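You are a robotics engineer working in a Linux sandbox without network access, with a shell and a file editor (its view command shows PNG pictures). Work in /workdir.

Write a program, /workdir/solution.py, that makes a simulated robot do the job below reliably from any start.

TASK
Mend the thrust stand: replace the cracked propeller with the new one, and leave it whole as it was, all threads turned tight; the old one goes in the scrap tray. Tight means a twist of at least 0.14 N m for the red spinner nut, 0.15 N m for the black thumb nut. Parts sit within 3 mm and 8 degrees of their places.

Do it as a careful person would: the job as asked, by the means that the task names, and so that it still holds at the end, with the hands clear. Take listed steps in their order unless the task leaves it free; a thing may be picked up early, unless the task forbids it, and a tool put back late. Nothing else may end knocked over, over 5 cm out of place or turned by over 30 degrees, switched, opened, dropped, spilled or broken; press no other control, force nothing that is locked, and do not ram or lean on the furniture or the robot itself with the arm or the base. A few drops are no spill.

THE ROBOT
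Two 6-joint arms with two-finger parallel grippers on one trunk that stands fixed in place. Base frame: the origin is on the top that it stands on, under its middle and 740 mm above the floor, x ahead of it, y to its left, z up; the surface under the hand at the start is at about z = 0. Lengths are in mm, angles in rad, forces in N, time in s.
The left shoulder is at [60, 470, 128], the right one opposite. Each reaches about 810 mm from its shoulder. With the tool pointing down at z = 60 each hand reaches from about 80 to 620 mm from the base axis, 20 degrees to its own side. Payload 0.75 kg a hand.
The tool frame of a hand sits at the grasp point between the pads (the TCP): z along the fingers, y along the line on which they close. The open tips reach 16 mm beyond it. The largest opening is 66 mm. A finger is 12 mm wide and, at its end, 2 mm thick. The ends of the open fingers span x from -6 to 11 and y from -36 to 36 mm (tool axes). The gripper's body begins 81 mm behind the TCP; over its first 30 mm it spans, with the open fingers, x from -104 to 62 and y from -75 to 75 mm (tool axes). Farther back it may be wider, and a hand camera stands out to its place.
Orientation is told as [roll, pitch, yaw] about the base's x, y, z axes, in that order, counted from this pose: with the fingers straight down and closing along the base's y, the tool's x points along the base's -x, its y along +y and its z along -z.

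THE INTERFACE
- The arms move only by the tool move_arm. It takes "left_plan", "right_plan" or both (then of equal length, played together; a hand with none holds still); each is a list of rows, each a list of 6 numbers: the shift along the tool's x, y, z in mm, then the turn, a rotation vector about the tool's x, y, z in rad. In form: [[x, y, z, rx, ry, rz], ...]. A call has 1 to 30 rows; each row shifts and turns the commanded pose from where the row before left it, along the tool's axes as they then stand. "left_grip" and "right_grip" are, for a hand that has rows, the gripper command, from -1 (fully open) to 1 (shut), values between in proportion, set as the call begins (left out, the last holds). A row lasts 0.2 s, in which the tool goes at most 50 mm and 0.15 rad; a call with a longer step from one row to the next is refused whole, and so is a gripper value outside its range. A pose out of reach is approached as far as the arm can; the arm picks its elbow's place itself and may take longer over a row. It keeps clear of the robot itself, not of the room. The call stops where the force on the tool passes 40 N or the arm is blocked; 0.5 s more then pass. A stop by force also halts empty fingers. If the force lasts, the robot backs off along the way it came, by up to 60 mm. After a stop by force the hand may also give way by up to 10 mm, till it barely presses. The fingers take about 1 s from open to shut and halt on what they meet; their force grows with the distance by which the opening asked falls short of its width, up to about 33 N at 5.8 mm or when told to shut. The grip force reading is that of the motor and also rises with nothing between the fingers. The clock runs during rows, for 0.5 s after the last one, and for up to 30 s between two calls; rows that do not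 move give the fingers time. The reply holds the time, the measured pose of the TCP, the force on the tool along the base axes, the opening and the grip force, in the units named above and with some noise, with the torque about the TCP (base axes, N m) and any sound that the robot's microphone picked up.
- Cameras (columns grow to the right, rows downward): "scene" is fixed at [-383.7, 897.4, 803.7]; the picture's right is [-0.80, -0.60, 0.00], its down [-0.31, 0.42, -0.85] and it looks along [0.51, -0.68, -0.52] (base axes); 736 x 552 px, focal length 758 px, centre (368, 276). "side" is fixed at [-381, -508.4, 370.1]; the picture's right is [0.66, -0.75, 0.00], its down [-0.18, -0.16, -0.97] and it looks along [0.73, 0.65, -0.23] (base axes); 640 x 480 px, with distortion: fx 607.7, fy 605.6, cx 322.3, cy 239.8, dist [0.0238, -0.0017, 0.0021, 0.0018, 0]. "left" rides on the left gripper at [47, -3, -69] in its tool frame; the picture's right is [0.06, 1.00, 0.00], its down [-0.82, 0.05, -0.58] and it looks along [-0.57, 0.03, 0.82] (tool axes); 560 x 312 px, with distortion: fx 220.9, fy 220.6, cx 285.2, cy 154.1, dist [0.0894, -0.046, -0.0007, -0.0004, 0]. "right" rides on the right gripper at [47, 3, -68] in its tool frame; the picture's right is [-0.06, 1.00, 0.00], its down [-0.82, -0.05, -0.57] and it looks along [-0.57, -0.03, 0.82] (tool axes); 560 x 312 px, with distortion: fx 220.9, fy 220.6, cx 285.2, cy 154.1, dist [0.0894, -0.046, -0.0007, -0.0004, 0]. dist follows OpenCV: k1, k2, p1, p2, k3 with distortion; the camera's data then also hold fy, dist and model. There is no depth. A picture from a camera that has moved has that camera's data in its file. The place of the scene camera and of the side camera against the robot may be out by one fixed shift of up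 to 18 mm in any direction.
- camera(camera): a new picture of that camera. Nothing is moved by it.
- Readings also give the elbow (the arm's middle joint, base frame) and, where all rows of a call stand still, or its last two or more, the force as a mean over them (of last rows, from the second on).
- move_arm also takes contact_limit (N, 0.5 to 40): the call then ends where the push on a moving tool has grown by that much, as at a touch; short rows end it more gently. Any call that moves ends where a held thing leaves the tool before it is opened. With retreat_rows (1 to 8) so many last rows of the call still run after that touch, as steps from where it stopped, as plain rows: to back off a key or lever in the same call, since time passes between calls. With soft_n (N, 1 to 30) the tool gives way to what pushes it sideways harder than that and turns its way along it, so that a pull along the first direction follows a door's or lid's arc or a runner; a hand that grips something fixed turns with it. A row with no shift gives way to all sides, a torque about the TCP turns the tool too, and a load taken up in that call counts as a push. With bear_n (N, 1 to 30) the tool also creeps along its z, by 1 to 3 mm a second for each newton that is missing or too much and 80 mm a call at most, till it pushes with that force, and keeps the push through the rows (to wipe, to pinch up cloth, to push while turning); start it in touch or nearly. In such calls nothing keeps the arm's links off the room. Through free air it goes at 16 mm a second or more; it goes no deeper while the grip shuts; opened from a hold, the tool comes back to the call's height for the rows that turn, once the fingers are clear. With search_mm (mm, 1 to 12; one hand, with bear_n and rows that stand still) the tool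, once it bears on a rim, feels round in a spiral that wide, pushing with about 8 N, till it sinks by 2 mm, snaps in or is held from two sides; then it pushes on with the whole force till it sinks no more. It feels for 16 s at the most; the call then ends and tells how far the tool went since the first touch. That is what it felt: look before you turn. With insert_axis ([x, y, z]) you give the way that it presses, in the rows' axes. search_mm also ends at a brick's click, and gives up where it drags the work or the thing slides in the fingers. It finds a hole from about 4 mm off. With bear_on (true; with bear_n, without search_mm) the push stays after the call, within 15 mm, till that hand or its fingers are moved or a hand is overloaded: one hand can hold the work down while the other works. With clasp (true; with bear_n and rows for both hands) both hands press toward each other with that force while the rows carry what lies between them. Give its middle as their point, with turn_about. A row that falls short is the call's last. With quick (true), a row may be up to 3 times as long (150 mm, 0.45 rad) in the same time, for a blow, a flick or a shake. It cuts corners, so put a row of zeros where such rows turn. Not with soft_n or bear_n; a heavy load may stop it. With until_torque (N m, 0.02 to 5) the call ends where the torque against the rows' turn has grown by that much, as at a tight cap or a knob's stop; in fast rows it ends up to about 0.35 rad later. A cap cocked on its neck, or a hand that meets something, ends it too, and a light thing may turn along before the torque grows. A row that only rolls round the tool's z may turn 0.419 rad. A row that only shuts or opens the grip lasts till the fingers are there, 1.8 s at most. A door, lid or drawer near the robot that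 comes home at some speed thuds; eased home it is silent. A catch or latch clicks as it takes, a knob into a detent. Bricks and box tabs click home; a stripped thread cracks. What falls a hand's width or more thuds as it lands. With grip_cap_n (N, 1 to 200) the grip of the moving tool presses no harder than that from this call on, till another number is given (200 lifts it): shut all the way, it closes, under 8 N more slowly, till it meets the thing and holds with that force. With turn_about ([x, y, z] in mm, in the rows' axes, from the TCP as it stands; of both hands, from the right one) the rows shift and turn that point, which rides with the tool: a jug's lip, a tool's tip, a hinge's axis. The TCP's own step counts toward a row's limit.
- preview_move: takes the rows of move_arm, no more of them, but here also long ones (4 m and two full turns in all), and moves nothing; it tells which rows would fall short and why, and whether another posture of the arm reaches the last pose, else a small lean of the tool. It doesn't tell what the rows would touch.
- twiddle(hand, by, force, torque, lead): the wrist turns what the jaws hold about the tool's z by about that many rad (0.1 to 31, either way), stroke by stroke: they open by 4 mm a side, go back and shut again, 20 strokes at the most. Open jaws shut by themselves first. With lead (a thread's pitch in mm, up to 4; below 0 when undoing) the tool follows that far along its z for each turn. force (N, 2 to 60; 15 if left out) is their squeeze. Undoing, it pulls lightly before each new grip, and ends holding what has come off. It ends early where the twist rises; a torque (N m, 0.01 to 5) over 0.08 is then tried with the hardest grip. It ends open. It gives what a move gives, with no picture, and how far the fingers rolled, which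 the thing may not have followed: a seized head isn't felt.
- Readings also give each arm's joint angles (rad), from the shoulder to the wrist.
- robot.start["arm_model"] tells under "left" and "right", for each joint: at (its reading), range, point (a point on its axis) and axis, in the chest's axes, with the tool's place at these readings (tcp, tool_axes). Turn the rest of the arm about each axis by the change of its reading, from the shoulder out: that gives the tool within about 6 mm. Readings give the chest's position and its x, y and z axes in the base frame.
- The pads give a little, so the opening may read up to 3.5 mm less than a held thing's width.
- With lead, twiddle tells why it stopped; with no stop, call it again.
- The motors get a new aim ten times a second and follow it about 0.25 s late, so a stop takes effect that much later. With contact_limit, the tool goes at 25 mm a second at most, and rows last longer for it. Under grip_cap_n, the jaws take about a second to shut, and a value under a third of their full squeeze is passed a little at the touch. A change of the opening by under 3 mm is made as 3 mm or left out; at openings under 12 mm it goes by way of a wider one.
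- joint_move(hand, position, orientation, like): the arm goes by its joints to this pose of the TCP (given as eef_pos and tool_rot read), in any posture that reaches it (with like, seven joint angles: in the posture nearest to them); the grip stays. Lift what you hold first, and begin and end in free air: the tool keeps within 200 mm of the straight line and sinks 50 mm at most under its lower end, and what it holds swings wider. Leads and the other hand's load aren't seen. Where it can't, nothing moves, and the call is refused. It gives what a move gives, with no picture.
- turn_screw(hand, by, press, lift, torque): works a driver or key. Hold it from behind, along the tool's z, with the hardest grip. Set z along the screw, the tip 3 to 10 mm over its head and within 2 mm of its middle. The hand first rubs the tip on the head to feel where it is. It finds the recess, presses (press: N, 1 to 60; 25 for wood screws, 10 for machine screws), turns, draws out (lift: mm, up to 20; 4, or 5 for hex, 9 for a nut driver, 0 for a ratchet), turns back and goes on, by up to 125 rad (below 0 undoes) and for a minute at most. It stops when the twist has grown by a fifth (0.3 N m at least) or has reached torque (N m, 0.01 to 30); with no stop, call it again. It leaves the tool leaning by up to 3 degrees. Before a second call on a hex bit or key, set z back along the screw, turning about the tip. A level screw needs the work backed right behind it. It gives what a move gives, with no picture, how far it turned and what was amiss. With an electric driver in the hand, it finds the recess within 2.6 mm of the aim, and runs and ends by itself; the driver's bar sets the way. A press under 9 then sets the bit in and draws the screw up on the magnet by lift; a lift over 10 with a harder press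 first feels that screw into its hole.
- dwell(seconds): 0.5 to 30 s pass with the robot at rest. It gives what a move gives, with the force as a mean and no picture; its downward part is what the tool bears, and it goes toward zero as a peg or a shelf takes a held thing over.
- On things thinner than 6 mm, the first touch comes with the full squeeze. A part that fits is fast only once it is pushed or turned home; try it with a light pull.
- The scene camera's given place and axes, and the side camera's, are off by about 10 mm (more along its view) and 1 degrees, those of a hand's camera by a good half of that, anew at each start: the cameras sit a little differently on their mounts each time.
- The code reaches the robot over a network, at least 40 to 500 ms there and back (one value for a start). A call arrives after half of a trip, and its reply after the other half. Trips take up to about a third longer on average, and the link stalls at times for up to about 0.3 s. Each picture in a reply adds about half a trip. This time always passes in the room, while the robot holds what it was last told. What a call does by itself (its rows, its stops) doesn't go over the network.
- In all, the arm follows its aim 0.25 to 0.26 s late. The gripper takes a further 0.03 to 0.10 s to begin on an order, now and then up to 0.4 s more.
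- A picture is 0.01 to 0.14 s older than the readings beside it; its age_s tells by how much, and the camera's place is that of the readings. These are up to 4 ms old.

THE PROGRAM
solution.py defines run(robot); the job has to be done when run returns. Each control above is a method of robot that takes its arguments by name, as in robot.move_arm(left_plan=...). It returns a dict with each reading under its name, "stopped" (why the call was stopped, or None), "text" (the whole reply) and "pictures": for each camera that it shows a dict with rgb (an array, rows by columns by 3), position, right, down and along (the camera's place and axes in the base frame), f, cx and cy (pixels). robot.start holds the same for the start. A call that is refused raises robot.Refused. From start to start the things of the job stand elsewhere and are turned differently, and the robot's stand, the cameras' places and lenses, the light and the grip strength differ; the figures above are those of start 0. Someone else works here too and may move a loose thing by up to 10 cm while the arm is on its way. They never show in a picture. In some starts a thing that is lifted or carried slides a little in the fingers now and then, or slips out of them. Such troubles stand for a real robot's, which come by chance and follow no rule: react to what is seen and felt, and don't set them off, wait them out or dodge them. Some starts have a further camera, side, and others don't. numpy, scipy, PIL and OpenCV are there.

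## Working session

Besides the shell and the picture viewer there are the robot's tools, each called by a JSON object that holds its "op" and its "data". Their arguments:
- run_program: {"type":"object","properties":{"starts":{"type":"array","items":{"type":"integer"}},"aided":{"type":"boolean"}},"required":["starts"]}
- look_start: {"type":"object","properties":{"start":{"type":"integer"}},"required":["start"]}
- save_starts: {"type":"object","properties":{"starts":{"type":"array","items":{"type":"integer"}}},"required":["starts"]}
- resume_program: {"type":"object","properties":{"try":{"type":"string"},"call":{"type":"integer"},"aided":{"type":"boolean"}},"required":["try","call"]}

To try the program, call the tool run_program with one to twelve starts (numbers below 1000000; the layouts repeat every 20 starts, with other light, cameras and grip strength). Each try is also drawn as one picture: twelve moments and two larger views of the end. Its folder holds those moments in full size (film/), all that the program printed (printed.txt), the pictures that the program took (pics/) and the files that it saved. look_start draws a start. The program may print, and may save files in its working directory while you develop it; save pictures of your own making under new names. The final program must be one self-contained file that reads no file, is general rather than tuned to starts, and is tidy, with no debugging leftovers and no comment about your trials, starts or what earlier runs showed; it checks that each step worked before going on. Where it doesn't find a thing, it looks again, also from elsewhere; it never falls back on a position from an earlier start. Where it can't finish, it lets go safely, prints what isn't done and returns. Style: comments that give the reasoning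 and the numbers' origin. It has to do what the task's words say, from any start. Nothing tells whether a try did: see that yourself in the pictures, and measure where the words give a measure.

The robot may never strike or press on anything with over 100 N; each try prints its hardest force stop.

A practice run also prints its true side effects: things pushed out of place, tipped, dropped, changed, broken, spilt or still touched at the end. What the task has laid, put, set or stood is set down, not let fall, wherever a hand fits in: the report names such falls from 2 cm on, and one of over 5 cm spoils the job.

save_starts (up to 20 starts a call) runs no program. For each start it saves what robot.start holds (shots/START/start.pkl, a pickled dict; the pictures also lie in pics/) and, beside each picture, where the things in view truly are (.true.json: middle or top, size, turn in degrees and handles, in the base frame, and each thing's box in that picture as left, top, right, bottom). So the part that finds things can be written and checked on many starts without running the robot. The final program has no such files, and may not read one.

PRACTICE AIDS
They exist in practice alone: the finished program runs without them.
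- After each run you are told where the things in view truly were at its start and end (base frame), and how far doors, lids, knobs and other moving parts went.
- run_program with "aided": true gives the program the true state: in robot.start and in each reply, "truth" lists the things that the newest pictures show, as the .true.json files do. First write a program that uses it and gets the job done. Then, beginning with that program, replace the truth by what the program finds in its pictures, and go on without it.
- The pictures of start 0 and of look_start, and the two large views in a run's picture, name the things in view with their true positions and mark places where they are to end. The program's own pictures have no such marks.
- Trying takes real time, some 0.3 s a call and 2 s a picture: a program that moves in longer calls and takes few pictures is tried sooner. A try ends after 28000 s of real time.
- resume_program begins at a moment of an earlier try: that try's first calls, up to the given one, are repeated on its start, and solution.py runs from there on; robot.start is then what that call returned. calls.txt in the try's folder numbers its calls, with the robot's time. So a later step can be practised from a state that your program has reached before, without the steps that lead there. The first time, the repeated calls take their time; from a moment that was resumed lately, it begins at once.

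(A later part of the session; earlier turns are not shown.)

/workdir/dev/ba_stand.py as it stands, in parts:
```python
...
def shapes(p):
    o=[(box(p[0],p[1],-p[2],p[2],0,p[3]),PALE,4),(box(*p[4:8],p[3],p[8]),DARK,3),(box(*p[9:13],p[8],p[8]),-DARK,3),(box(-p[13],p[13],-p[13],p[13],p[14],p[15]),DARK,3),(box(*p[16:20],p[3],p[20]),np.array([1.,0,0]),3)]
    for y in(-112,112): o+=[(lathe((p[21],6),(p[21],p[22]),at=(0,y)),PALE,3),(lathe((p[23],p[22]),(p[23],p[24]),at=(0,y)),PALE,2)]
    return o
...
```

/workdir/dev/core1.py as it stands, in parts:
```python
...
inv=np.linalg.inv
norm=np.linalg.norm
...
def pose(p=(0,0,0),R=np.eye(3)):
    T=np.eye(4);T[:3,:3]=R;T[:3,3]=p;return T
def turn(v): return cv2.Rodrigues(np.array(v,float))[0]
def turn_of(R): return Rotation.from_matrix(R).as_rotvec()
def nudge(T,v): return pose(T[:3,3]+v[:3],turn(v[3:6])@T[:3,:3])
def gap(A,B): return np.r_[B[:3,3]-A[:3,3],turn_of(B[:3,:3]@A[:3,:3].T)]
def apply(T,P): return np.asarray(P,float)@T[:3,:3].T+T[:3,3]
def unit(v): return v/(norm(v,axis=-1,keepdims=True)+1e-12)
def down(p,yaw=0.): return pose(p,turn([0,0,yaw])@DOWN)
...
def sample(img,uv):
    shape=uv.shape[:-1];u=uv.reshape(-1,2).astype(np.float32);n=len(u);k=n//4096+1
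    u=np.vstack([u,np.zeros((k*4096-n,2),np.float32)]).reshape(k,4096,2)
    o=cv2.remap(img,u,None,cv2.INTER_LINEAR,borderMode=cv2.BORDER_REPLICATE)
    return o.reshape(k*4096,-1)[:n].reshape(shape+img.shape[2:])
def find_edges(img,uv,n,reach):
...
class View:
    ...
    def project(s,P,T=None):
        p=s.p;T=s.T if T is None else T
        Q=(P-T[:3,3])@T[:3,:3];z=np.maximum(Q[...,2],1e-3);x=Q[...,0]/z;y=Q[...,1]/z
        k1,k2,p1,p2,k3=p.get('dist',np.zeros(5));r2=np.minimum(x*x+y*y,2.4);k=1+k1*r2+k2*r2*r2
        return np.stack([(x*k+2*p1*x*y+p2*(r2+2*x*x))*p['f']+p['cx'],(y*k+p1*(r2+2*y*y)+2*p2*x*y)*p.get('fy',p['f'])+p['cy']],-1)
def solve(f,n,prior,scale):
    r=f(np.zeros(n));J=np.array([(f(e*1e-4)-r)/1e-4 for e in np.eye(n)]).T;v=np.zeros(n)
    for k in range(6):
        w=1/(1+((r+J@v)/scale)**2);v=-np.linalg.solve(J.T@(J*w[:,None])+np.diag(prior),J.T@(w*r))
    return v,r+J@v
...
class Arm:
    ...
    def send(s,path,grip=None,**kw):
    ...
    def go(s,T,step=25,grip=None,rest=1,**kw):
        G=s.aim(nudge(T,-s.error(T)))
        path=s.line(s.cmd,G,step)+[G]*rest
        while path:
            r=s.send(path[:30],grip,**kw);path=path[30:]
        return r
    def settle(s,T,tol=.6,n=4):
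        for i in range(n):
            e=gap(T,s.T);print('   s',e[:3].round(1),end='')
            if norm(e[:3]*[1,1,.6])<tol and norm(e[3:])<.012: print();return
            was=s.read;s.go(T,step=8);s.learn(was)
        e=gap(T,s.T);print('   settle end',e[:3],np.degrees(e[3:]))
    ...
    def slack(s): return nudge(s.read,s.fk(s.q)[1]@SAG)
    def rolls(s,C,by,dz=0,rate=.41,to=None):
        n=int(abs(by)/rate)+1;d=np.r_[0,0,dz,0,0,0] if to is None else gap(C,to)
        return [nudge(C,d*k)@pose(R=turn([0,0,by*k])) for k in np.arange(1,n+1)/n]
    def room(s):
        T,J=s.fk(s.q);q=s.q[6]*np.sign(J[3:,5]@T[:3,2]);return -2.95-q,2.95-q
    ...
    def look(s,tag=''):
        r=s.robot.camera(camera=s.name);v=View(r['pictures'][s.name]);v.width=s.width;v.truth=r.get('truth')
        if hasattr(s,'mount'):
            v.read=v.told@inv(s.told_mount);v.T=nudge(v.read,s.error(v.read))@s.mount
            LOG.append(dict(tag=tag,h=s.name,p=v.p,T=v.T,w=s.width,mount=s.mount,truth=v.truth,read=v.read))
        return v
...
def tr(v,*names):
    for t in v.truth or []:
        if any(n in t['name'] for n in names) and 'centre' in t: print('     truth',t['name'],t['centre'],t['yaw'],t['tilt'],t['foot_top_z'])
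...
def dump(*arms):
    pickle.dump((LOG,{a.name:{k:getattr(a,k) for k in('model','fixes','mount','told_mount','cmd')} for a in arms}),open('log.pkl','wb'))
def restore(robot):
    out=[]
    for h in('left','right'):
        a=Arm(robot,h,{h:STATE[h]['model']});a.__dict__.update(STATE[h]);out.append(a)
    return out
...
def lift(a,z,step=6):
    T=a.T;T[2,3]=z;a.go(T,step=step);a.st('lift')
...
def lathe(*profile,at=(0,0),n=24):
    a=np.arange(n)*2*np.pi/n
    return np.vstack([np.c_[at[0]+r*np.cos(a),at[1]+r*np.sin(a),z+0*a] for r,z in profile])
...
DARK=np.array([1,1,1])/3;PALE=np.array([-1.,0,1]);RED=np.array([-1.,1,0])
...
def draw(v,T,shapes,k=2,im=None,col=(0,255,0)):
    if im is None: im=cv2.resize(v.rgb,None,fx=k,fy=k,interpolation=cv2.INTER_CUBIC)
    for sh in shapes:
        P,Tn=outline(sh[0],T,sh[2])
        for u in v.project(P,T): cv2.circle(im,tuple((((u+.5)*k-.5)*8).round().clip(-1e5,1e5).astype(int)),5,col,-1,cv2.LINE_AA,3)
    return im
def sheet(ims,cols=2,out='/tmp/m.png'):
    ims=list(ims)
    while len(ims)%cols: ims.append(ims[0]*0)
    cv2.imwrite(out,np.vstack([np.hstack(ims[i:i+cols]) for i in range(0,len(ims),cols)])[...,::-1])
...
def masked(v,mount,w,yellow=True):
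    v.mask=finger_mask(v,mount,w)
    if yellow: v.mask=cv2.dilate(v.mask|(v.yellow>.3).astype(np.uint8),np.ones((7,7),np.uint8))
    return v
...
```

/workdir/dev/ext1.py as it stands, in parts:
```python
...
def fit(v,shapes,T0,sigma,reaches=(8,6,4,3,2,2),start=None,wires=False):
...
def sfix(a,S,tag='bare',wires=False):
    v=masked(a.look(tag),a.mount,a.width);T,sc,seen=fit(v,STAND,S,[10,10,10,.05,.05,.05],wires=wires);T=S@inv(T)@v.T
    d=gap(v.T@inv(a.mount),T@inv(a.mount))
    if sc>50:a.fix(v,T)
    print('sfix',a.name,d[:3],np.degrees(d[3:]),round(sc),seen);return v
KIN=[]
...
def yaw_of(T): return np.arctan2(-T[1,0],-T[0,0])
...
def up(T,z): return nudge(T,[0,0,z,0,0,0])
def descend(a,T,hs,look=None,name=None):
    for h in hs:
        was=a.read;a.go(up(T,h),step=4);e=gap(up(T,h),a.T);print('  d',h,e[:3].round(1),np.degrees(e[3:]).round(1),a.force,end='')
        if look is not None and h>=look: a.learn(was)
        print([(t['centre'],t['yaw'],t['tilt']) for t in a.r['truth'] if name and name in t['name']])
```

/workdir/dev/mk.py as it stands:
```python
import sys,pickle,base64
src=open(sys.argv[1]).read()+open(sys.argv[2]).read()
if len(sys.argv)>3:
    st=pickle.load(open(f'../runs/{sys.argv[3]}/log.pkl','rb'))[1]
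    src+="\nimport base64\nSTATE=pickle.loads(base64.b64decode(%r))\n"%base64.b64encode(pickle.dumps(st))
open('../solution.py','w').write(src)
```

View /tmp/m.png

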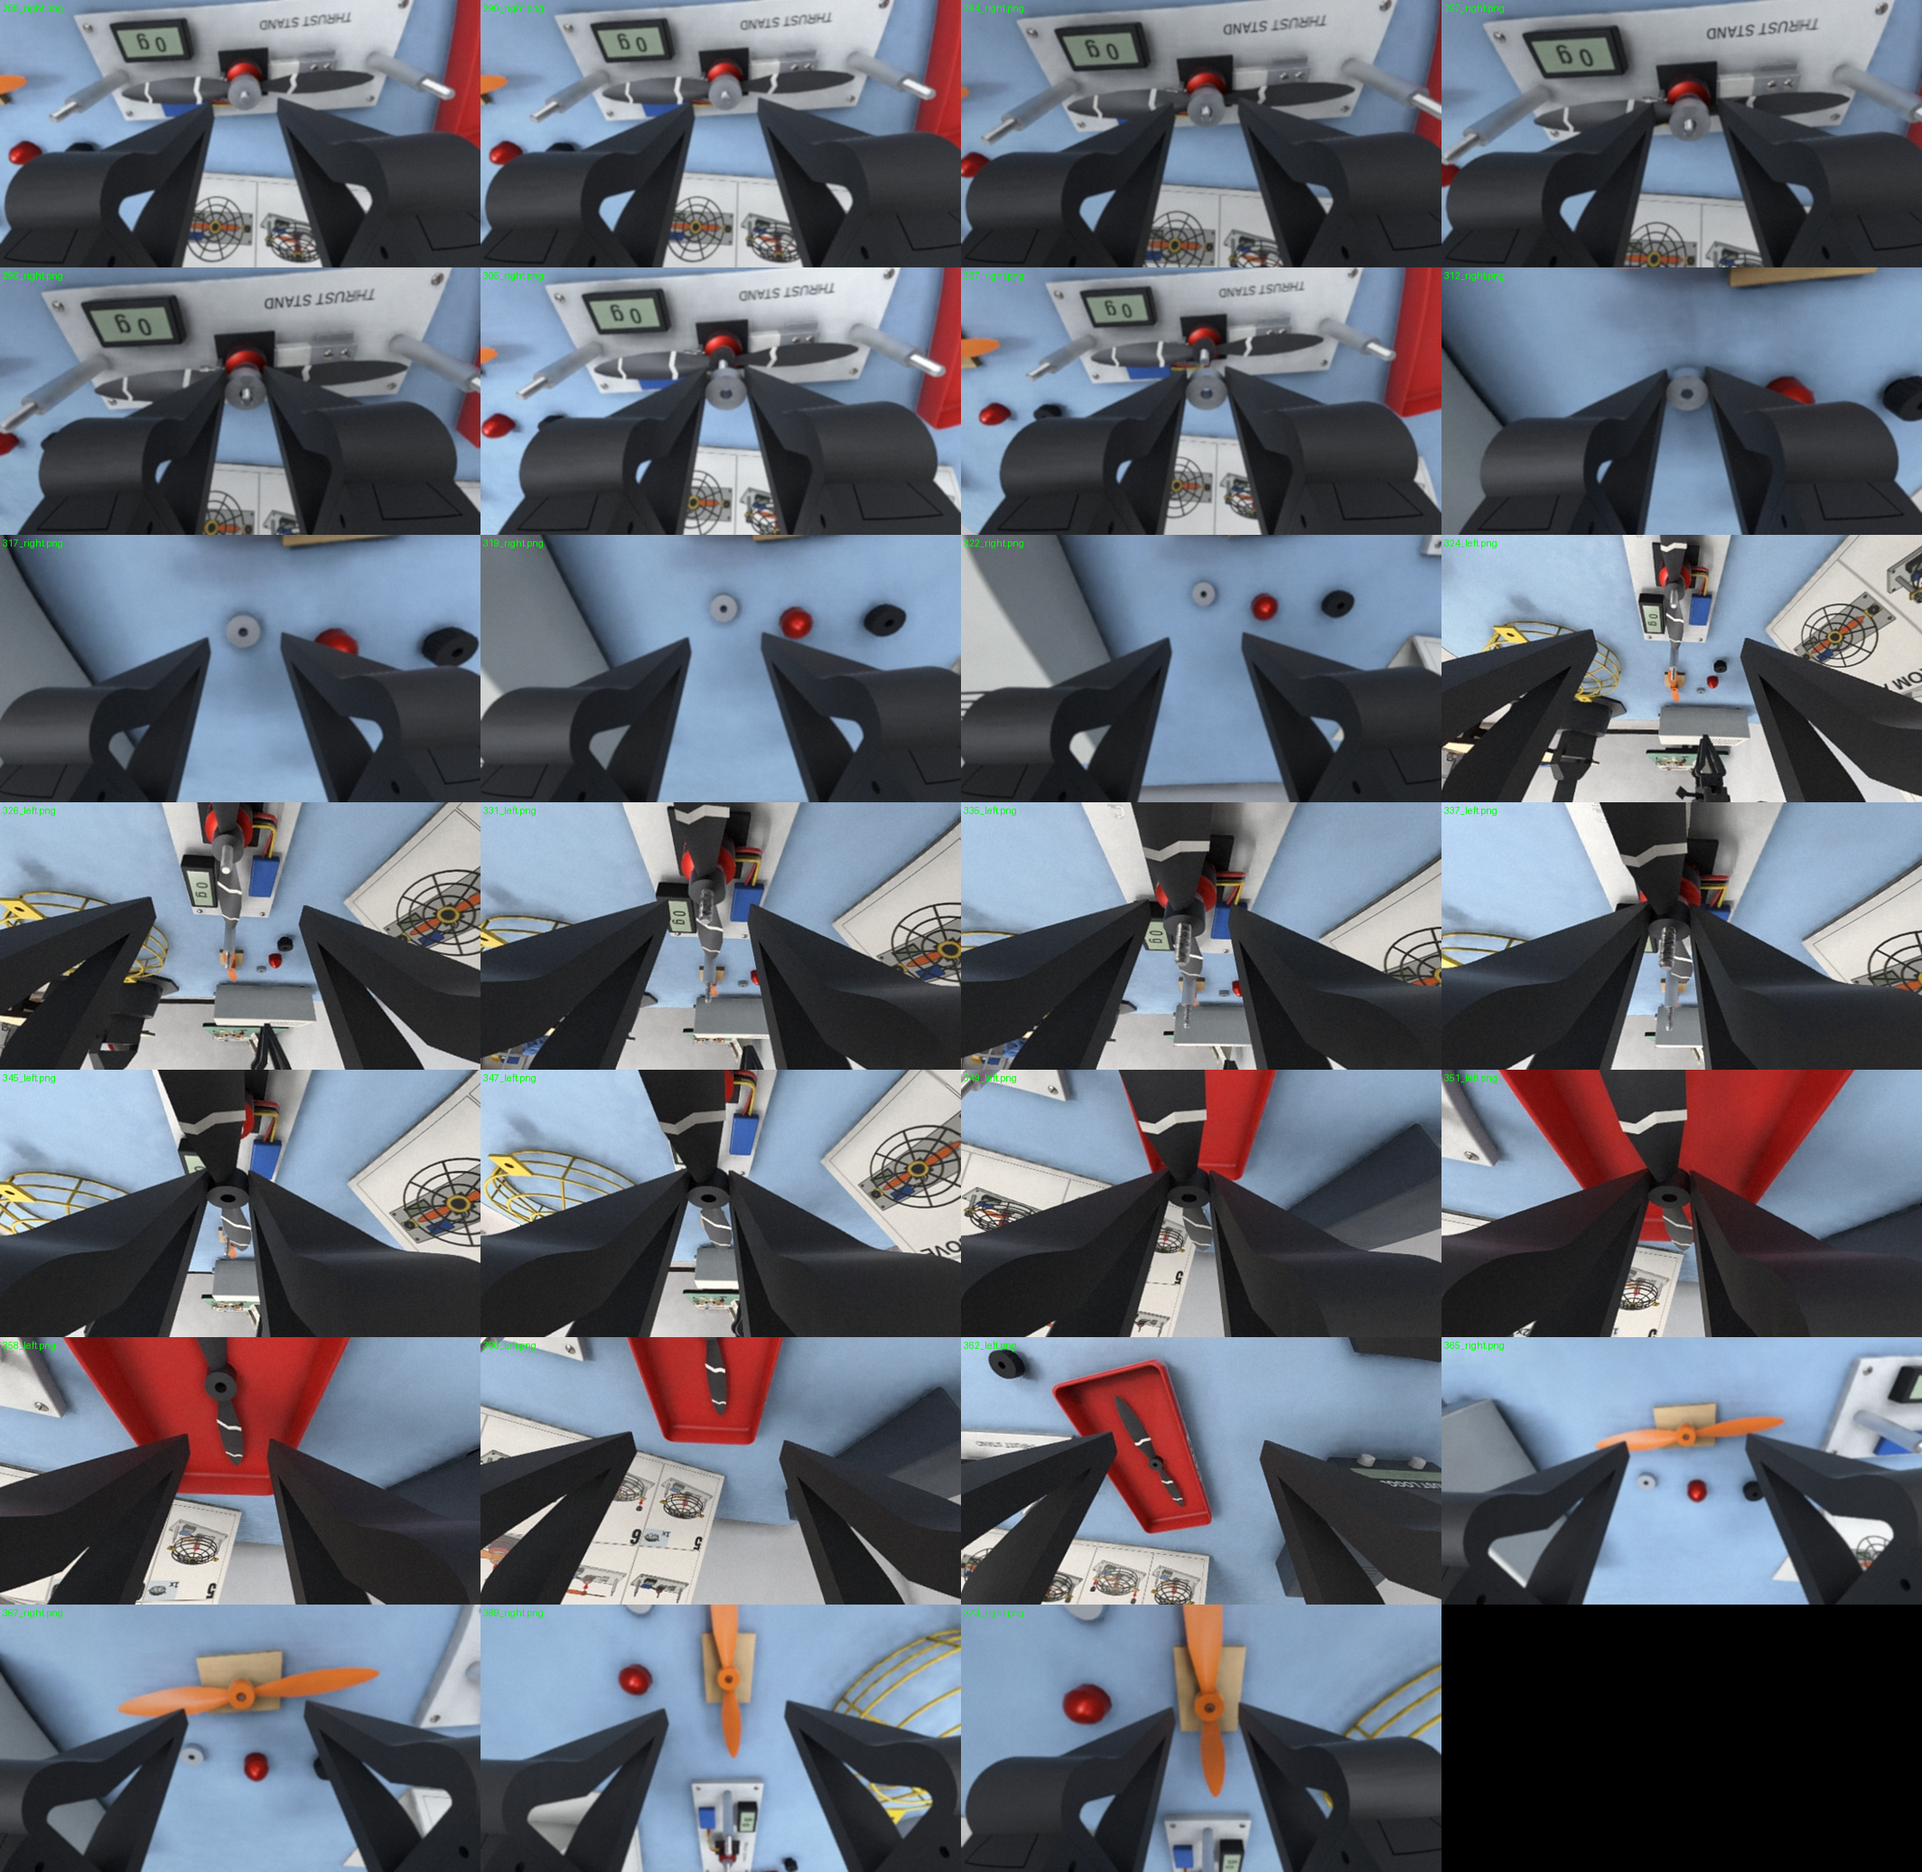

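```bash
cd /workdir/dev; export OMP_NUM_THREADS=1 OPENBLAS_NUM_THREADS=1; cat > ba3.py <<'E'
from core1 import *
import sys
L9=pickle.load(open('../runs/009_start24/log.pkl','rb'))[0];L10=pickle.load(open('../runs/010_start24/log.pkl','rb'))[0]
def mk(l):
    v=masked(View(l['p']),l['mount'],l['w'],False);v.mask=cv2.dilate(v.mask,np.ones((5,5),np.uint8));v.T=l['T'];v.c=v.rgb.astype(np.float32)/np.median(v.bright[:130]);v.l=l;return v
def outl(Vx,T,step):
    rays=Vx-T[:3,3];z=unit(unit(rays).mean(0));y=unit(np.cross(z,T[:3,0]));x=np.cross(y,z)
    flat=rays@np.c_[x,y]/np.maximum(rays@z,1)[:,None]
    h=cv2.convexHull((flat*1000).astype(np.float32),returnPoints=False)[:,0];K=Vx[h];Dd=np.roll(K,-1,0)-K
    s=np.r_[0,np.cumsum(norm(Dd,axis=1))];t=np.arange(step/2,s[-1],step);i=np.searchsorted(s,t)-1
    return h[i],np.roll(h,-1)[i],((t-s[i])/np.diff(s)[i])[:,None]
def ba(V,O,shapes,p,sig,psig):
  p=np.array(p,float);p00=p.copy();n=len(p)
  for v,o in zip(V,O): v.O=o;v.d=np.zeros(6)
  for it,reach in enumerate((8,6,5,4,4,3,3,2,2,2,2)):
    H=np.diag(1/np.array(psig,float)**2);b=H@(p-p00);rs=[];keep=[]
    for v in V:
        M=[];C=inv(nudge(v.O,v.d))@v.T
        for k,(Vx,ch,step) in enumerate(shapes(p)):
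            a,bb,t=outl(Vx,C,step);P=Vx[a]*(1-t)+Vx[bb]*t;Tn=unit(Vx[bb]-Vx[a])
            uv=v.project(P,C);tt=unit(v.project(P+.1*Tn,C)-uv);nn=np.c_[tt[:,1],-tt[:,0]]
            off,st=find_edges((v.c@ch).astype(np.float32),uv,nn,reach);ok=(st>(.06 if ch is PALE else .12))&(sample(v.mask,uv)==0)
            M.append((a[ok],bb[ok],t[ok],(uv+nn*off[:,None])[ok],nn[ok]))
        def f(d):
            T=inv(nudge(v.O,v.d+d[:6]))@v.T;return np.concatenate([((v.project(sh[0][a]*(1-t)+sh[0][bb]*t,T)-q)*nn).sum(1) for sh,(a,bb,t,q,nn) in zip(shapes(p+d[6:]),M)])
        r=f(np.zeros(6+n));rs.extend(r);J=np.array([(f(e*1e-4)-r)/1e-4 for e in np.eye(6+n)]).T
        w=1/np.sqrt(1+(r/(reach/4))**2)/reach*2;J*=w[:,None];r=r*w;pr=np.diag(1/np.array(sig,float))
        J=np.vstack([J,np.c_[pr,np.zeros((6,n))]]);r=np.r_[r,pr@v.d]
        A=J[:,:6];Ai=np.linalg.inv(A.T@A)@A.T;Q=J[:,6:]-A@Ai@J[:,6:]
        H+=Q.T@Q;b+=Q.T@r;keep.append((Ai@r,Ai@J[:,6:]))
    dp=-np.linalg.solve(H,b);p=p+dp
    for v,(a,B) in zip(V,keep): v.d=v.d-(a+B@dp)
  print(p,np.median(np.abs(rs)));print(np.array([v.d*[1,1,1,57,57,57] for v in V]))
  ims=[]
  for v in V[:5]:
    C=inv(nudge(v.O,v.d))@v.T;k=5 if shapes is not prop else 2;im=draw(v,C,shapes(p),k);u=(v.project(np.array([0,0,8.]),C)*k);ims.append(cv2.getRectSubPix(im,(400,400),tuple(map(float,u))))
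  return ims+[ims[0]*0]*(5-len(ims))
def blade(p,sg):
    t=np.linspace(0,np.pi,19)[:,None];a=np.arange(12)*np.pi/6
    E=np.stack([np.sin(t)*np.cos(a)*p[2],np.cos(t)*p[1]+0*a,np.sin(t)*np.sin(a)*p[3]],-1).reshape(-1,3)
    return (E@turn([0,p[4],0]).T+[p[7],p[0],p[5]])*[sg,sg,1]
ORANGE=np.array([-.4,0,.4])
def prop(p): return [(blade(p,1),ORANGE,2),(blade(p,-1),ORANGE,2),(lathe((p[6],0),(p[6],10)),np.array([-.5,.5,.3]),1)]
def nut(p): return [(lathe((p[0],p[1]),(p[0],18),(p[2],0)),DARK,1)]
def spin(p): return [(lathe((p[0],0),(p[0],p[1]),(p[2],15),(p[3],19),(p[4],22.5),(p[5],25)),RED,1)]
def wash(p): return [(lathe((p[0],9)),PALE,1),(lathe((p[1],9)),DARK,.7)]
if __name__=='__main__':
  ims=[]
  V=[mk(l) for l in L10 if l['tag']=='new']+[mk(L9[i]) for i in(11,15,38,0,2)]
  ims+=ba(V,[pose([315,-275,18],turn([0,0,.07]))]*len(V),prop,[47,42,9,1.5,-.3,5,9,0],[3,3,1,.01,.01,.02],[3,3,2,1,.3,1,1,1])
  V=[mk(L9[i]) for i in(14,52,53,30,49)]+[mk(l) for l in L10 if l['tag']=='parkedwasher']
  ims+=ba(V,[pose([401,-198,0])]*3+[pose([192,96,0])]*2+[pose([401,-198,0])]*3,nut,[12,5,6],[3,3,1,.01,.01,.001],[1,2,1])
  V=[mk(L9[53])]+[mk(l) for l in L10 if l['tag'] in('parkedwasher','new')][1:]+[mk(L10[i]) for i in(4,5,11,12)]
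  ims+=ba(V,[pose([399,-267,0])]*len(V),spin,[12.8,10,12,10,7,2],[3,3,1,.01,.01,.001],[1,2,1,1,1,1])
  V=[mk(l) for l in L10 if l['tag'] in('parkedwasher','new')][:5]
  ims+=ba(V,[pose([381,-329,0])]*len(V),wash,[11,3.3],[3,3,1,.01,.01,.001],[1,1])
  sheet(ims,5)
E
python3 ba3.py
```

```text
[47.34 40.7   9.49  1.62  0.3   3.7   8.89  0.09] 0.21817149221323084
[[-1.19 -0.44  0.39 -0.06 -0.03  0.08]
 [-0.9  -0.28  0.17 -0.18  0.02  0.17]
 [-1.04 -1.12  0.03 -0.03  0.08  0.35]
 [-0.93 -1.48  0.2  -0.06  0.16  0.35]
 [-1.07 -1.48  0.19 -0.01 -0.01 -0.11]
 [-0.24 -0.95 -0.32  0.22 -0.    0.16]
 [-1.24 -0.85 -0.13  0.28 -0.02  0.04]
 [-0.92 -1.74  0.21 -0.09 -0.06 -0.05]
 [ 0.94 -0.89 -0.18  0.02 -0.05  0.36]]
[12.06  7.03  6.24] 0.12788993865073298
[[ 0.82 -0.67 -0.31 -0.01 -0.05 -0.  ]
 [-1.41 -2.41  0.19  0.13 -0.01 -0.  ]
 [-1.03 -2.    0.02  0.08  0.01 -0.  ]
 [-0.99  2.07  0.39 -0.09 -0.04 -0.  ]
 [-2.22  0.93 -0.16  0.05  0.05 -0.  ]
 [-2.39 -2.24  0.47  0.17 -0.01  0.  ]
 [-1.59 -1.52 -0.17  0.1  -0.03  0.  ]
 [-1.42 -1.51 -0.7   0.01  0.01  0.  ]]
[11.93 12.99 11.08  8.75  5.35  1.48] 0.18006258457570606
[[-0.52 -1.96  1.3  -0.03  0.05 -0.  ]
 [-0.89 -1.98  0.5  -0.07 -0.01  0.  ]
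 [-0.65 -1.99 -0.31  0.08 -0.06  0.  ]
 [ 0.46 -1.82 -1.57 -0.   -0.16  0.  ]
 [ 0.05 -1.53 -1.   -0.08 -0.06 -0.  ]
 [-0.76 -1.27  0.39  0.01  0.06  0.  ]
 [-1.3  -1.79  1.14 -0.04  0.09  0.  ]
 [ 0.18 -0.68  0.13  0.01  0.01 -0.  ]
 [ 0.63 -0.98  0.06  0.02  0.08 -0.  ]
 [ 1.03 -1.06 -0.5  -0.    0.04  0.  ]
 [ 0.8   0.16 -0.   -0.    0.01  0.  ]]
[11.21  2.82] 0.15046046674041552
[[-0.58 -1.51 -0.36  0.03  0.03  0.  ]
 [-0.43 -1.5   0.25  0.04 -0.03  0.  ]
 [-0.52 -1.6   0.17  0.04 -0.06 -0.  ]
 [-1.12 -1.22 -0.11  0.01 -0.02 -0.  ]
 [-0.87 -1.04 -0.22  0.1   0.09 -0.  ]]
```

View /tmp/m.png

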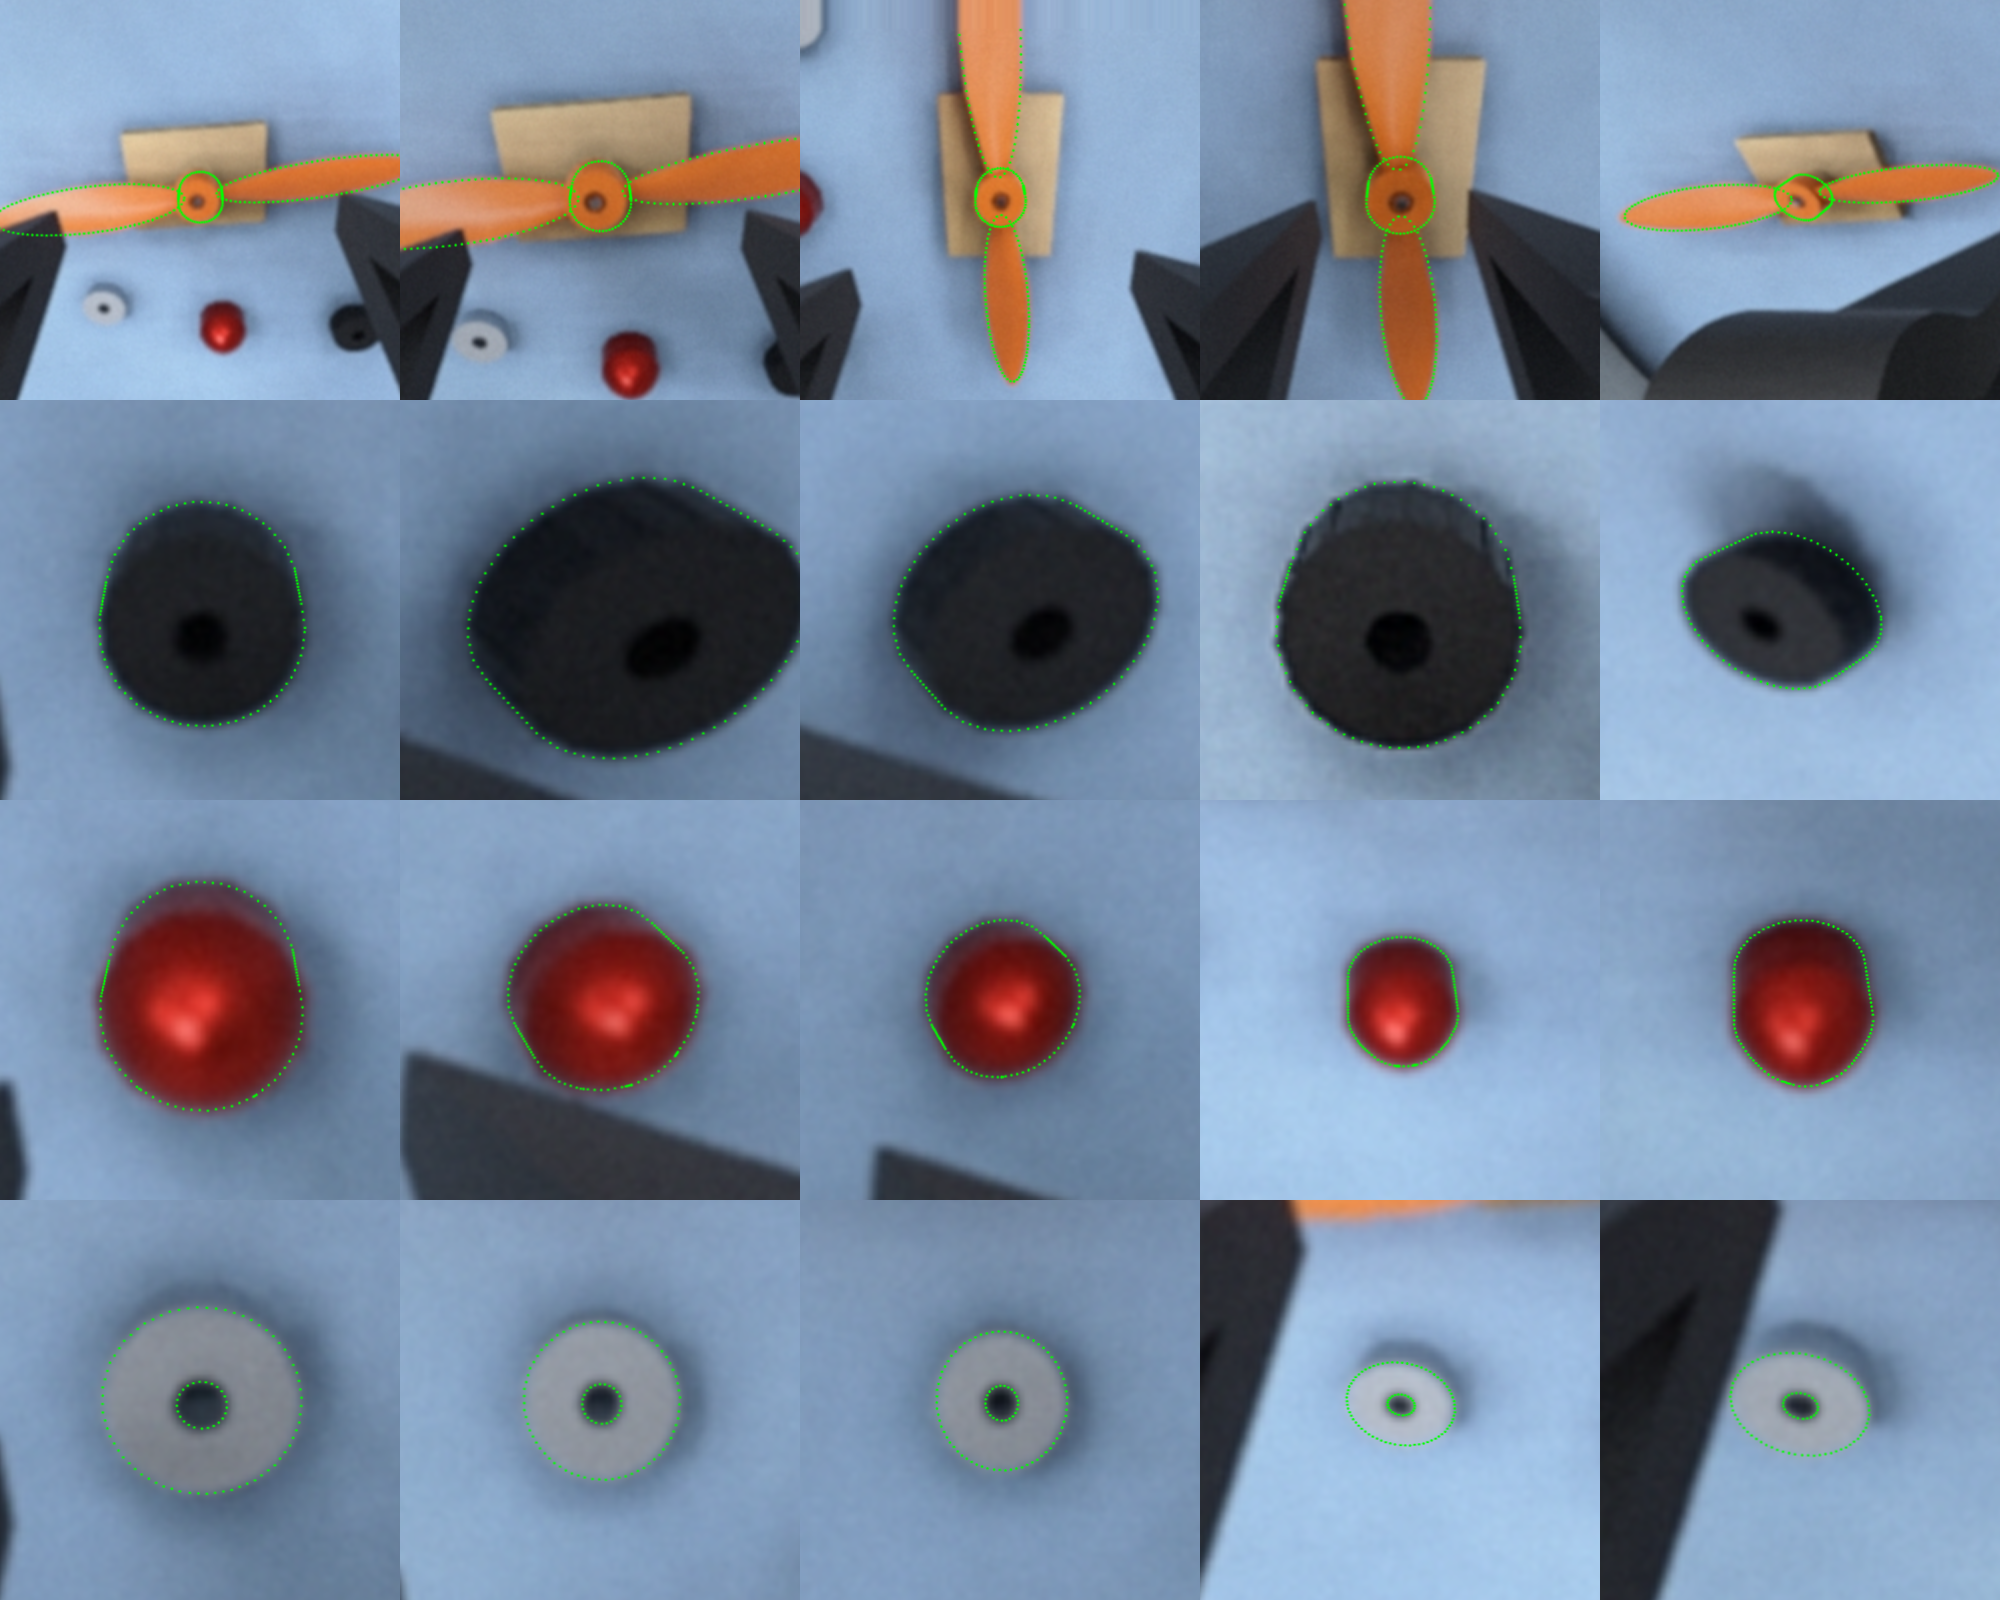

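```bash
cd /workdir/dev; export OMP_NUM_THREADS=1 OPENBLAS_NUM_THREADS=1; cat > ba4.py <<'E'
from ba3 import *
import ba3
def spin(p): return [(lathe((p[0],0),(p[0],p[1]),(p[2],15.5),(p[3],19),(p[4],22.5),(p[5],25)),np.array([-.2,1,0]),1)]
V=[mk(L9[53])]+[mk(l) for l in L10 if l['tag'] in('parkedwasher','new')][1:]+[mk(L10[i]) for i in(4,5,11,12)]
ims=ba(V,[pose([399,-267,0])]*len(V),spin,[12.8,11,12,10,7,2],[3,3,1,.01,.01,.001],[1,2,1,1,1,1])
def pr(p): return prop(p)+[(lathe((p[8],10)),np.array([1.,0,0]),.7)]
V=[mk(l) for l in L10 if l['tag']=='new']+[mk(L9[i]) for i in(11,15,38,0,2)]
ims+=ba(V,[pose([315,-275,18],turn([0,0,.07]))]*len(V),pr,[47.3,41,9.4,1.5,.3,4,9,0,3],[3,3,1,.01,.01,.02],[3,3,2,1,.3,1,1,.01,1])
def nt(p): return nut(p)+[(lathe((p[3],18)),DARK*3,.7)]
V=[mk(L9[i]) for i in(14,52,53,30,49)]+[mk(l) for l in L10 if l['tag']=='parkedwasher']
ims+=ba(V,[pose([401,-198,0])]*3+[pose([192,96,0])]*2+[pose([401,-198,0])]*3,nt,[12,7,6,3.2],[3,3,1,.01,.01,.001],[1,2,1,1])
E
python3 ba4.py | grep -v '^ \[\|^\[\['
cat > ext2.py <<'E'
def blade(sg):
    t=np.linspace(0,np.pi,19)[:,None];a=np.arange(12)*np.pi/6
    E=np.stack([np.sin(t)*np.cos(a)*9.5,np.cos(t)*40.7+0*a,np.sin(t)*np.sin(a)*1.6],-1).reshape(-1,3)
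    return (E@turn([0,.3,0]).T+[0,47.3,3.8])*[sg,sg,1]
ORANGE=np.array([-.4,0,.4])
PROP=[(blade(1),ORANGE,2),(blade(-1),ORANGE,2),(lathe((8.9,0),(8.9,10)),np.array([-.5,.5,.3]),1),(lathe((2.9,10)),np.array([1.,0,0]),.5)]
NUT=[(lathe((12.05,7),(12.05,18),(6.2,0)),DARK,1),(lathe((3.1,18)),DARK*3,.7)]
SPIN=[(lathe((12.6,0),(12.6,12),(11.3,15.5),(9,19),(5.6,22.5),(1.5,25)),np.array([-.2,1,0]),1)]
WASH=[(lathe((11.1,9)),PALE,1),(lathe((2.8,9)),DARK,.7)]
_send=Arm.send
def send2(s,path,grip=None,**kw):
    q=s.q;r=_send(s,path,grip,**kw);KIN.append((s.name,s.cmd,s.read,q,s.q,s.force,s.moment,s.width));return r
Arm.send=send2
def held(a,shapes,H0,tag,S=None,wires=False):
    v=sfix(a,S,tag,wires) if S is not None else a.look(tag);masked(v,a.mount,a.width,False);tool=v.T@inv(a.mount)
    T,sc,seen=fit(v,shapes,tool@H0,[2,2,1.5,.02,.02,.1],wires=not shapes);H=inv(tool)@T
    print('held',tag,H[:3,3],np.degrees(gap(H0,H)[3:]),round(sc),seen,'world',T[:3,3]);return H
def seen_at(a,shapes,P,tag):
    v=masked(a.look(tag),a.mount,a.width,False);T,sc,seen=fit(v,shapes,P,[5,5,1.5,.01,.01,.1],wires=not shapes);print('seen',tag,T[:3,3],np.degrees(turn_of(T[:3,:3])),round(sc),seen)
    return pose(T[:3,3],turn([0,0,turn_of(T[:3,:3])[2]]))
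def stroke(a,p,sg,by=9,w=36,lead=1,**kw):
    lo,hi=a.room();back=hi if sg<0 else lo
    a.send([a.cmd]*2+a.rolls(a.cmd,back),w)
    a.settle(down(p,yaw_of(a.T)),tol=1.2,n=2)
    C=a.slack();by=sg*min(by,5.85)
    a.send([C]*3+a.rolls(C,by,-by*lead/6.283),0,**kw);a.st('stroke');return by
E
cat > e6.py <<'E'
def pick(a,shapes,P,G,name,w=36):
    a.go(up(P@G,60),grip=w);a.go(up(P@G,30));P=seen_at(a,shapes,P,name);descend(a,P@G,(20,14),0);P=seen_at(a,shapes,P,name);descend(a,P@G,(6,0),0);P=seen_at(a,shapes,P,name)
    H=inv(a.T)@P;a.send([a.slack()]*4,0);a.st(name);descend(a,P@G,(8,20));H=held(a,shapes,H,name);tr(a.look(),name);return H
def insert(a,shapes,H,seat,top,S,name,wires=False,off=(0,0)):
    seat=nudge(seat,[*off,0,0,0,0])
    a.go(up(seat,top+30)@inv(H));H=held(a,shapes,H,name,S,wires);descend(a,seat@inv(H),(top+18,top+10),0);H=held(a,shapes,H,name,S,wires)
    descend(a,seat@inv(H),(top+5,top+1,top-3,top/2-2,1,-3),top,name);return held(a,shapes,H,name,S,wires)
def tighten(a,p,name,w):
    lo,hi=a.room();a.send(a.rolls(a.cmd,hi,-.5));a.st('first');tr(a.look('tight'),name);a.send([a.slack()])
    for k in range(10):
        stroke(a,p+[0,0,max(0,5.5-k)],1,w=w,until_torque=.12);tr(a.look('tight'),name)
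        if a.r['stopped'] or abs(a.moment[2])>.15: break
    print(a.r['text']);a.cmd=a.slack()
    for k in range(5):
        if a.room()[1]<.1 or abs(a.moment[2])>.27: break
        a.send(a.rolls(a.cmd,.1));print(round(np.degrees(yaw_of(a.T)),1),a.moment,[t['yaw'] for t in a.r['truth'] if name in t['name'] or 'new' in t['name']])
    a.send([a.slack()]*3,w);lift(a,140,10);a.send(a.rolls(a.cmd,sum(a.room())/2))
def run(robot):
    S=pose([315,0,0])
    r=robot.dwell(seconds=.5);robot.start.update(r);L,R=restore(robot)
    try:
      a=R
      H=pick(a,PROP,pose([315,-275,18],turn([0,0,.07])),down([0,0,17.5],np.pi/2),'new');lift(a,130,20)
      insert(a,PROP,H,up(S,50),27,S,'new');a.send([a.slack()]*3,36);lift(a,130,10);tr(a.look('after'),'new')
      a.go(down([381,-329,130]));H=pick(a,WASH,pose([381,-329,0]),down([0,0,18]),'washer');lift(a,125,20)
      insert(a,WASH,H,up(S,60),17,S,'washer');a.send([a.slack()]*3,36);lift(a,130,10);tr(a.look('after'),'washer','new')
      a.go(down([399,-267,130]));H=pick(a,SPIN,pose([399,-267,0]),down([0,0,19]),'spinner',40);lift(a,125,20)
      insert(a,SPIN,H,up(S,76),6,S,'spinner');tighten(a,apply(S,[0,0,89]),'spinner',38);tr(a.look('after'),'washer','new','spinner')
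    finally: dump(L,R);pickle.dump(KIN,open('kin.pkl','wb'))
E
cat core0.py vis1.py ext1.py ext2.py > core1.py; python3 mk.py core1.py e6.py 010_start24
```

```text
[12.11 13.41 11.22  9.03  5.91  1.71] 0.12371646612620141
[47.35 40.78  9.46  1.62  0.31  4.2   8.85  0.    3.02] 0.23493467270790705
[12.01  6.61  6.53  3.02] 0.17754119634307874
```

{"op": "resume_program", "data": {"try": "010_start24", "call": 330, "aided": true}}

```text
start 24: the program ran to its end; ended at 598 s after 107 calls; force stops 0; side effects: none; picture: runs/011_start24/film.png
truly, at the start (base frame, mm): new propeller middle [315.0, -275.0, 23.0], turned -86.0 degrees; propeller washer middle [315.0, 0.0, 65.0], turned -90.0 degrees; yellow wire guard middle [315.0, 0.0, 77.0], turned -90.0 degrees; red spinner nut middle [315.0, 0.0, 82.0], turned -90.0 degrees; black thumb nut middle [315.0, 112.0, 83.0], turned -90.0 degrees; black thumb nut middle [315.0, -112.0, 83.0], turned -90.0 degrees; cracked propeller middle [315.0, 0.0, 55.0], turned -90.0 degrees; scrap top [297.0, 233.0, 4.0], turned -164.0 degrees; scrap tray middle [297.0, 233.0, 14.0], turned -164.0 degrees; thrust stand leaflet middle [578.0, 90.0, 133.0], turned -100.0 degrees
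truly, at the end (base frame, mm): new propeller middle [246.0, 76.0, 8.0], turned -111.0 degrees; propeller washer middle [315.0, -1.0, 55.0], turned -87.0 degrees; yellow wire guard middle [111.0, -210.0, 41.0], turned -89.0 degrees; red spinner nut middle [315.0, 0.0, 88.0], turned 22.0 degrees; black thumb nut middle [192.0, 96.0, 9.0], turned -3.0 degrees; black thumb nut middle [401.0, -198.0, 9.0], turned -141.0 degrees; cracked propeller middle [297.0, 226.0, 9.0], turned 23.0 degrees; scrap top [301.0, 224.0, 4.0], turned -163.0 degrees; scrap tray middle [301.0, 224.0, 14.0], turned -163.0 degrees; thrust stand leaflet middle [578.0, 90.0, 133.0], turned -100.0 degrees
4 0.  2.6] [ 0.4 -0.3 -0. ] [0.3 0.8 0. ][([316.0, 0.0, 92.0], -160.0, 2)]
  d 1 [0.9 1.3 5.6] [ 0.5 -0.3 -0. ] [-1.8 -4.3 -1.5][([316.0, 1.0, 95.0], -160.0, 2)]
  d -3 [1.6 1.  4.6] [ 0.5 -0.6 -0. ] [0.8 1.6 5.6][([317.0, 1.0, 90.0], -160.0, 2)]
sfix right [ 0.33 -0.12 -0.18] [ 0.03  0.16 -0.06] 278 503
held spinner [-0.81 -0.12 18.91] [-0.02  0.01 -0.21] 50 63 world [317.12   1.07  77.32]
first right t 579.6 [ 315.61    0.18   94.77    0.19    0.7  -107.84] w 23.0 33.1 F [-0.2 -0.6  4.2] [-0.15 -0.01  0.04]
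     truth red spinner nut [315.0, 0.0, 88.0] 94.0 0 [75.0, 100.0]
   s [ 1.1 -0.3  1. ]   s [1.3 1.4 7.1]   settle end [ 0.42 -0.71  1.81] [ 0.23 -0.11 -0.12]
   !! ['stopped in row 6 (right hand): the torque grew by the amount asked; the commanded pose is now the measured one'] stopped in row 6 (right hand): the torque grew by the amount asked; the commanded pose is now the measured one
stroke right t 588.7 [ 314.43   -1.39   94.95   -0.08   -0.19 -175.73] w 24.8 33.2 F [-0.4 -2.   1.4] [ 0.08 -0.01 -0.05]
     truth red spinner nut [315.0, 0.0, 88.0] 50.0 0 [75.0, 100.0]
t: 588.7
left_eef_pos: [202.0, 283.4, 161.9]
left_tool_rot: [0.025, -0.014, 0.002]
left_contact_force: [-0.3, 0.5, 0.4]
left_moment: [-0.01, 0.01, 0.03]
left_gripper_width: 65.6
left_gripper_force: 0.1
left_joint angles: [0.942, -0.379, 0.0, 2.175, -0.026, 1.358, 0.949]
left_elbow: [27.1, 514.9, 429.2]
right_eef_pos: [313.6, -0.4, 92.5]
right_tool_rot: [0.009, 0.012, -3.04]
right_contact_force: [-0.4, -2.0, 1.4]
right_moment: [0.08, -0.01, -0.05]
right_gripper_width: 24.8
right_gripper_force: 33.2
right_joint angles: [1.082, 0.682, 0.0, 0.991, -0.016, 1.468, -2.161]
right_elbow: [170.9, -262.0, 323.0]
right joints allow a turn about the tool's z of: [5.236, -0.873]
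chest position: [-0.1, -0.0, 128.0]
chest axes: [[1.0, 0.0, 0.0], [0.0, 1.0, 0.0], [0.0, 0.0, 1.0]]
stopped in row 6 (right hand): the torque grew by the amount asked; the commanded pose is now the measured one
179.7 [0.   0.05 0.03] [-111.0, 45.0]
173.9 [-0.14  0.13  0.07] [-111.0, 39.0]
168.2 [-0.14  0.1   0.06] [-111.0, 33.0]
162.5 [-0.19  0.14  0.09] [-111.0, 28.0]
156.6 [-0.28  0.08  0.02] [-111.0, 22.0]
lift right t 595.9 [314.87   0.22 139.53  -0.23  -0.18 157.61] w 37.7 0.0 F [-0.7 -0.4 -1.2] [ 0.03 -0.01 -0.03]
     truth new propeller [246.0, 76.0, 8.0] -111.0 159 [-4.0, 21.0]
     truth propeller washer [315.0, -1.0, 55.0] -87.0 0 [50.0, 59.0]
     truth red spinner nut [315.0, 0.0, 88.0] 22.0 0 [75.0, 100.0]
```

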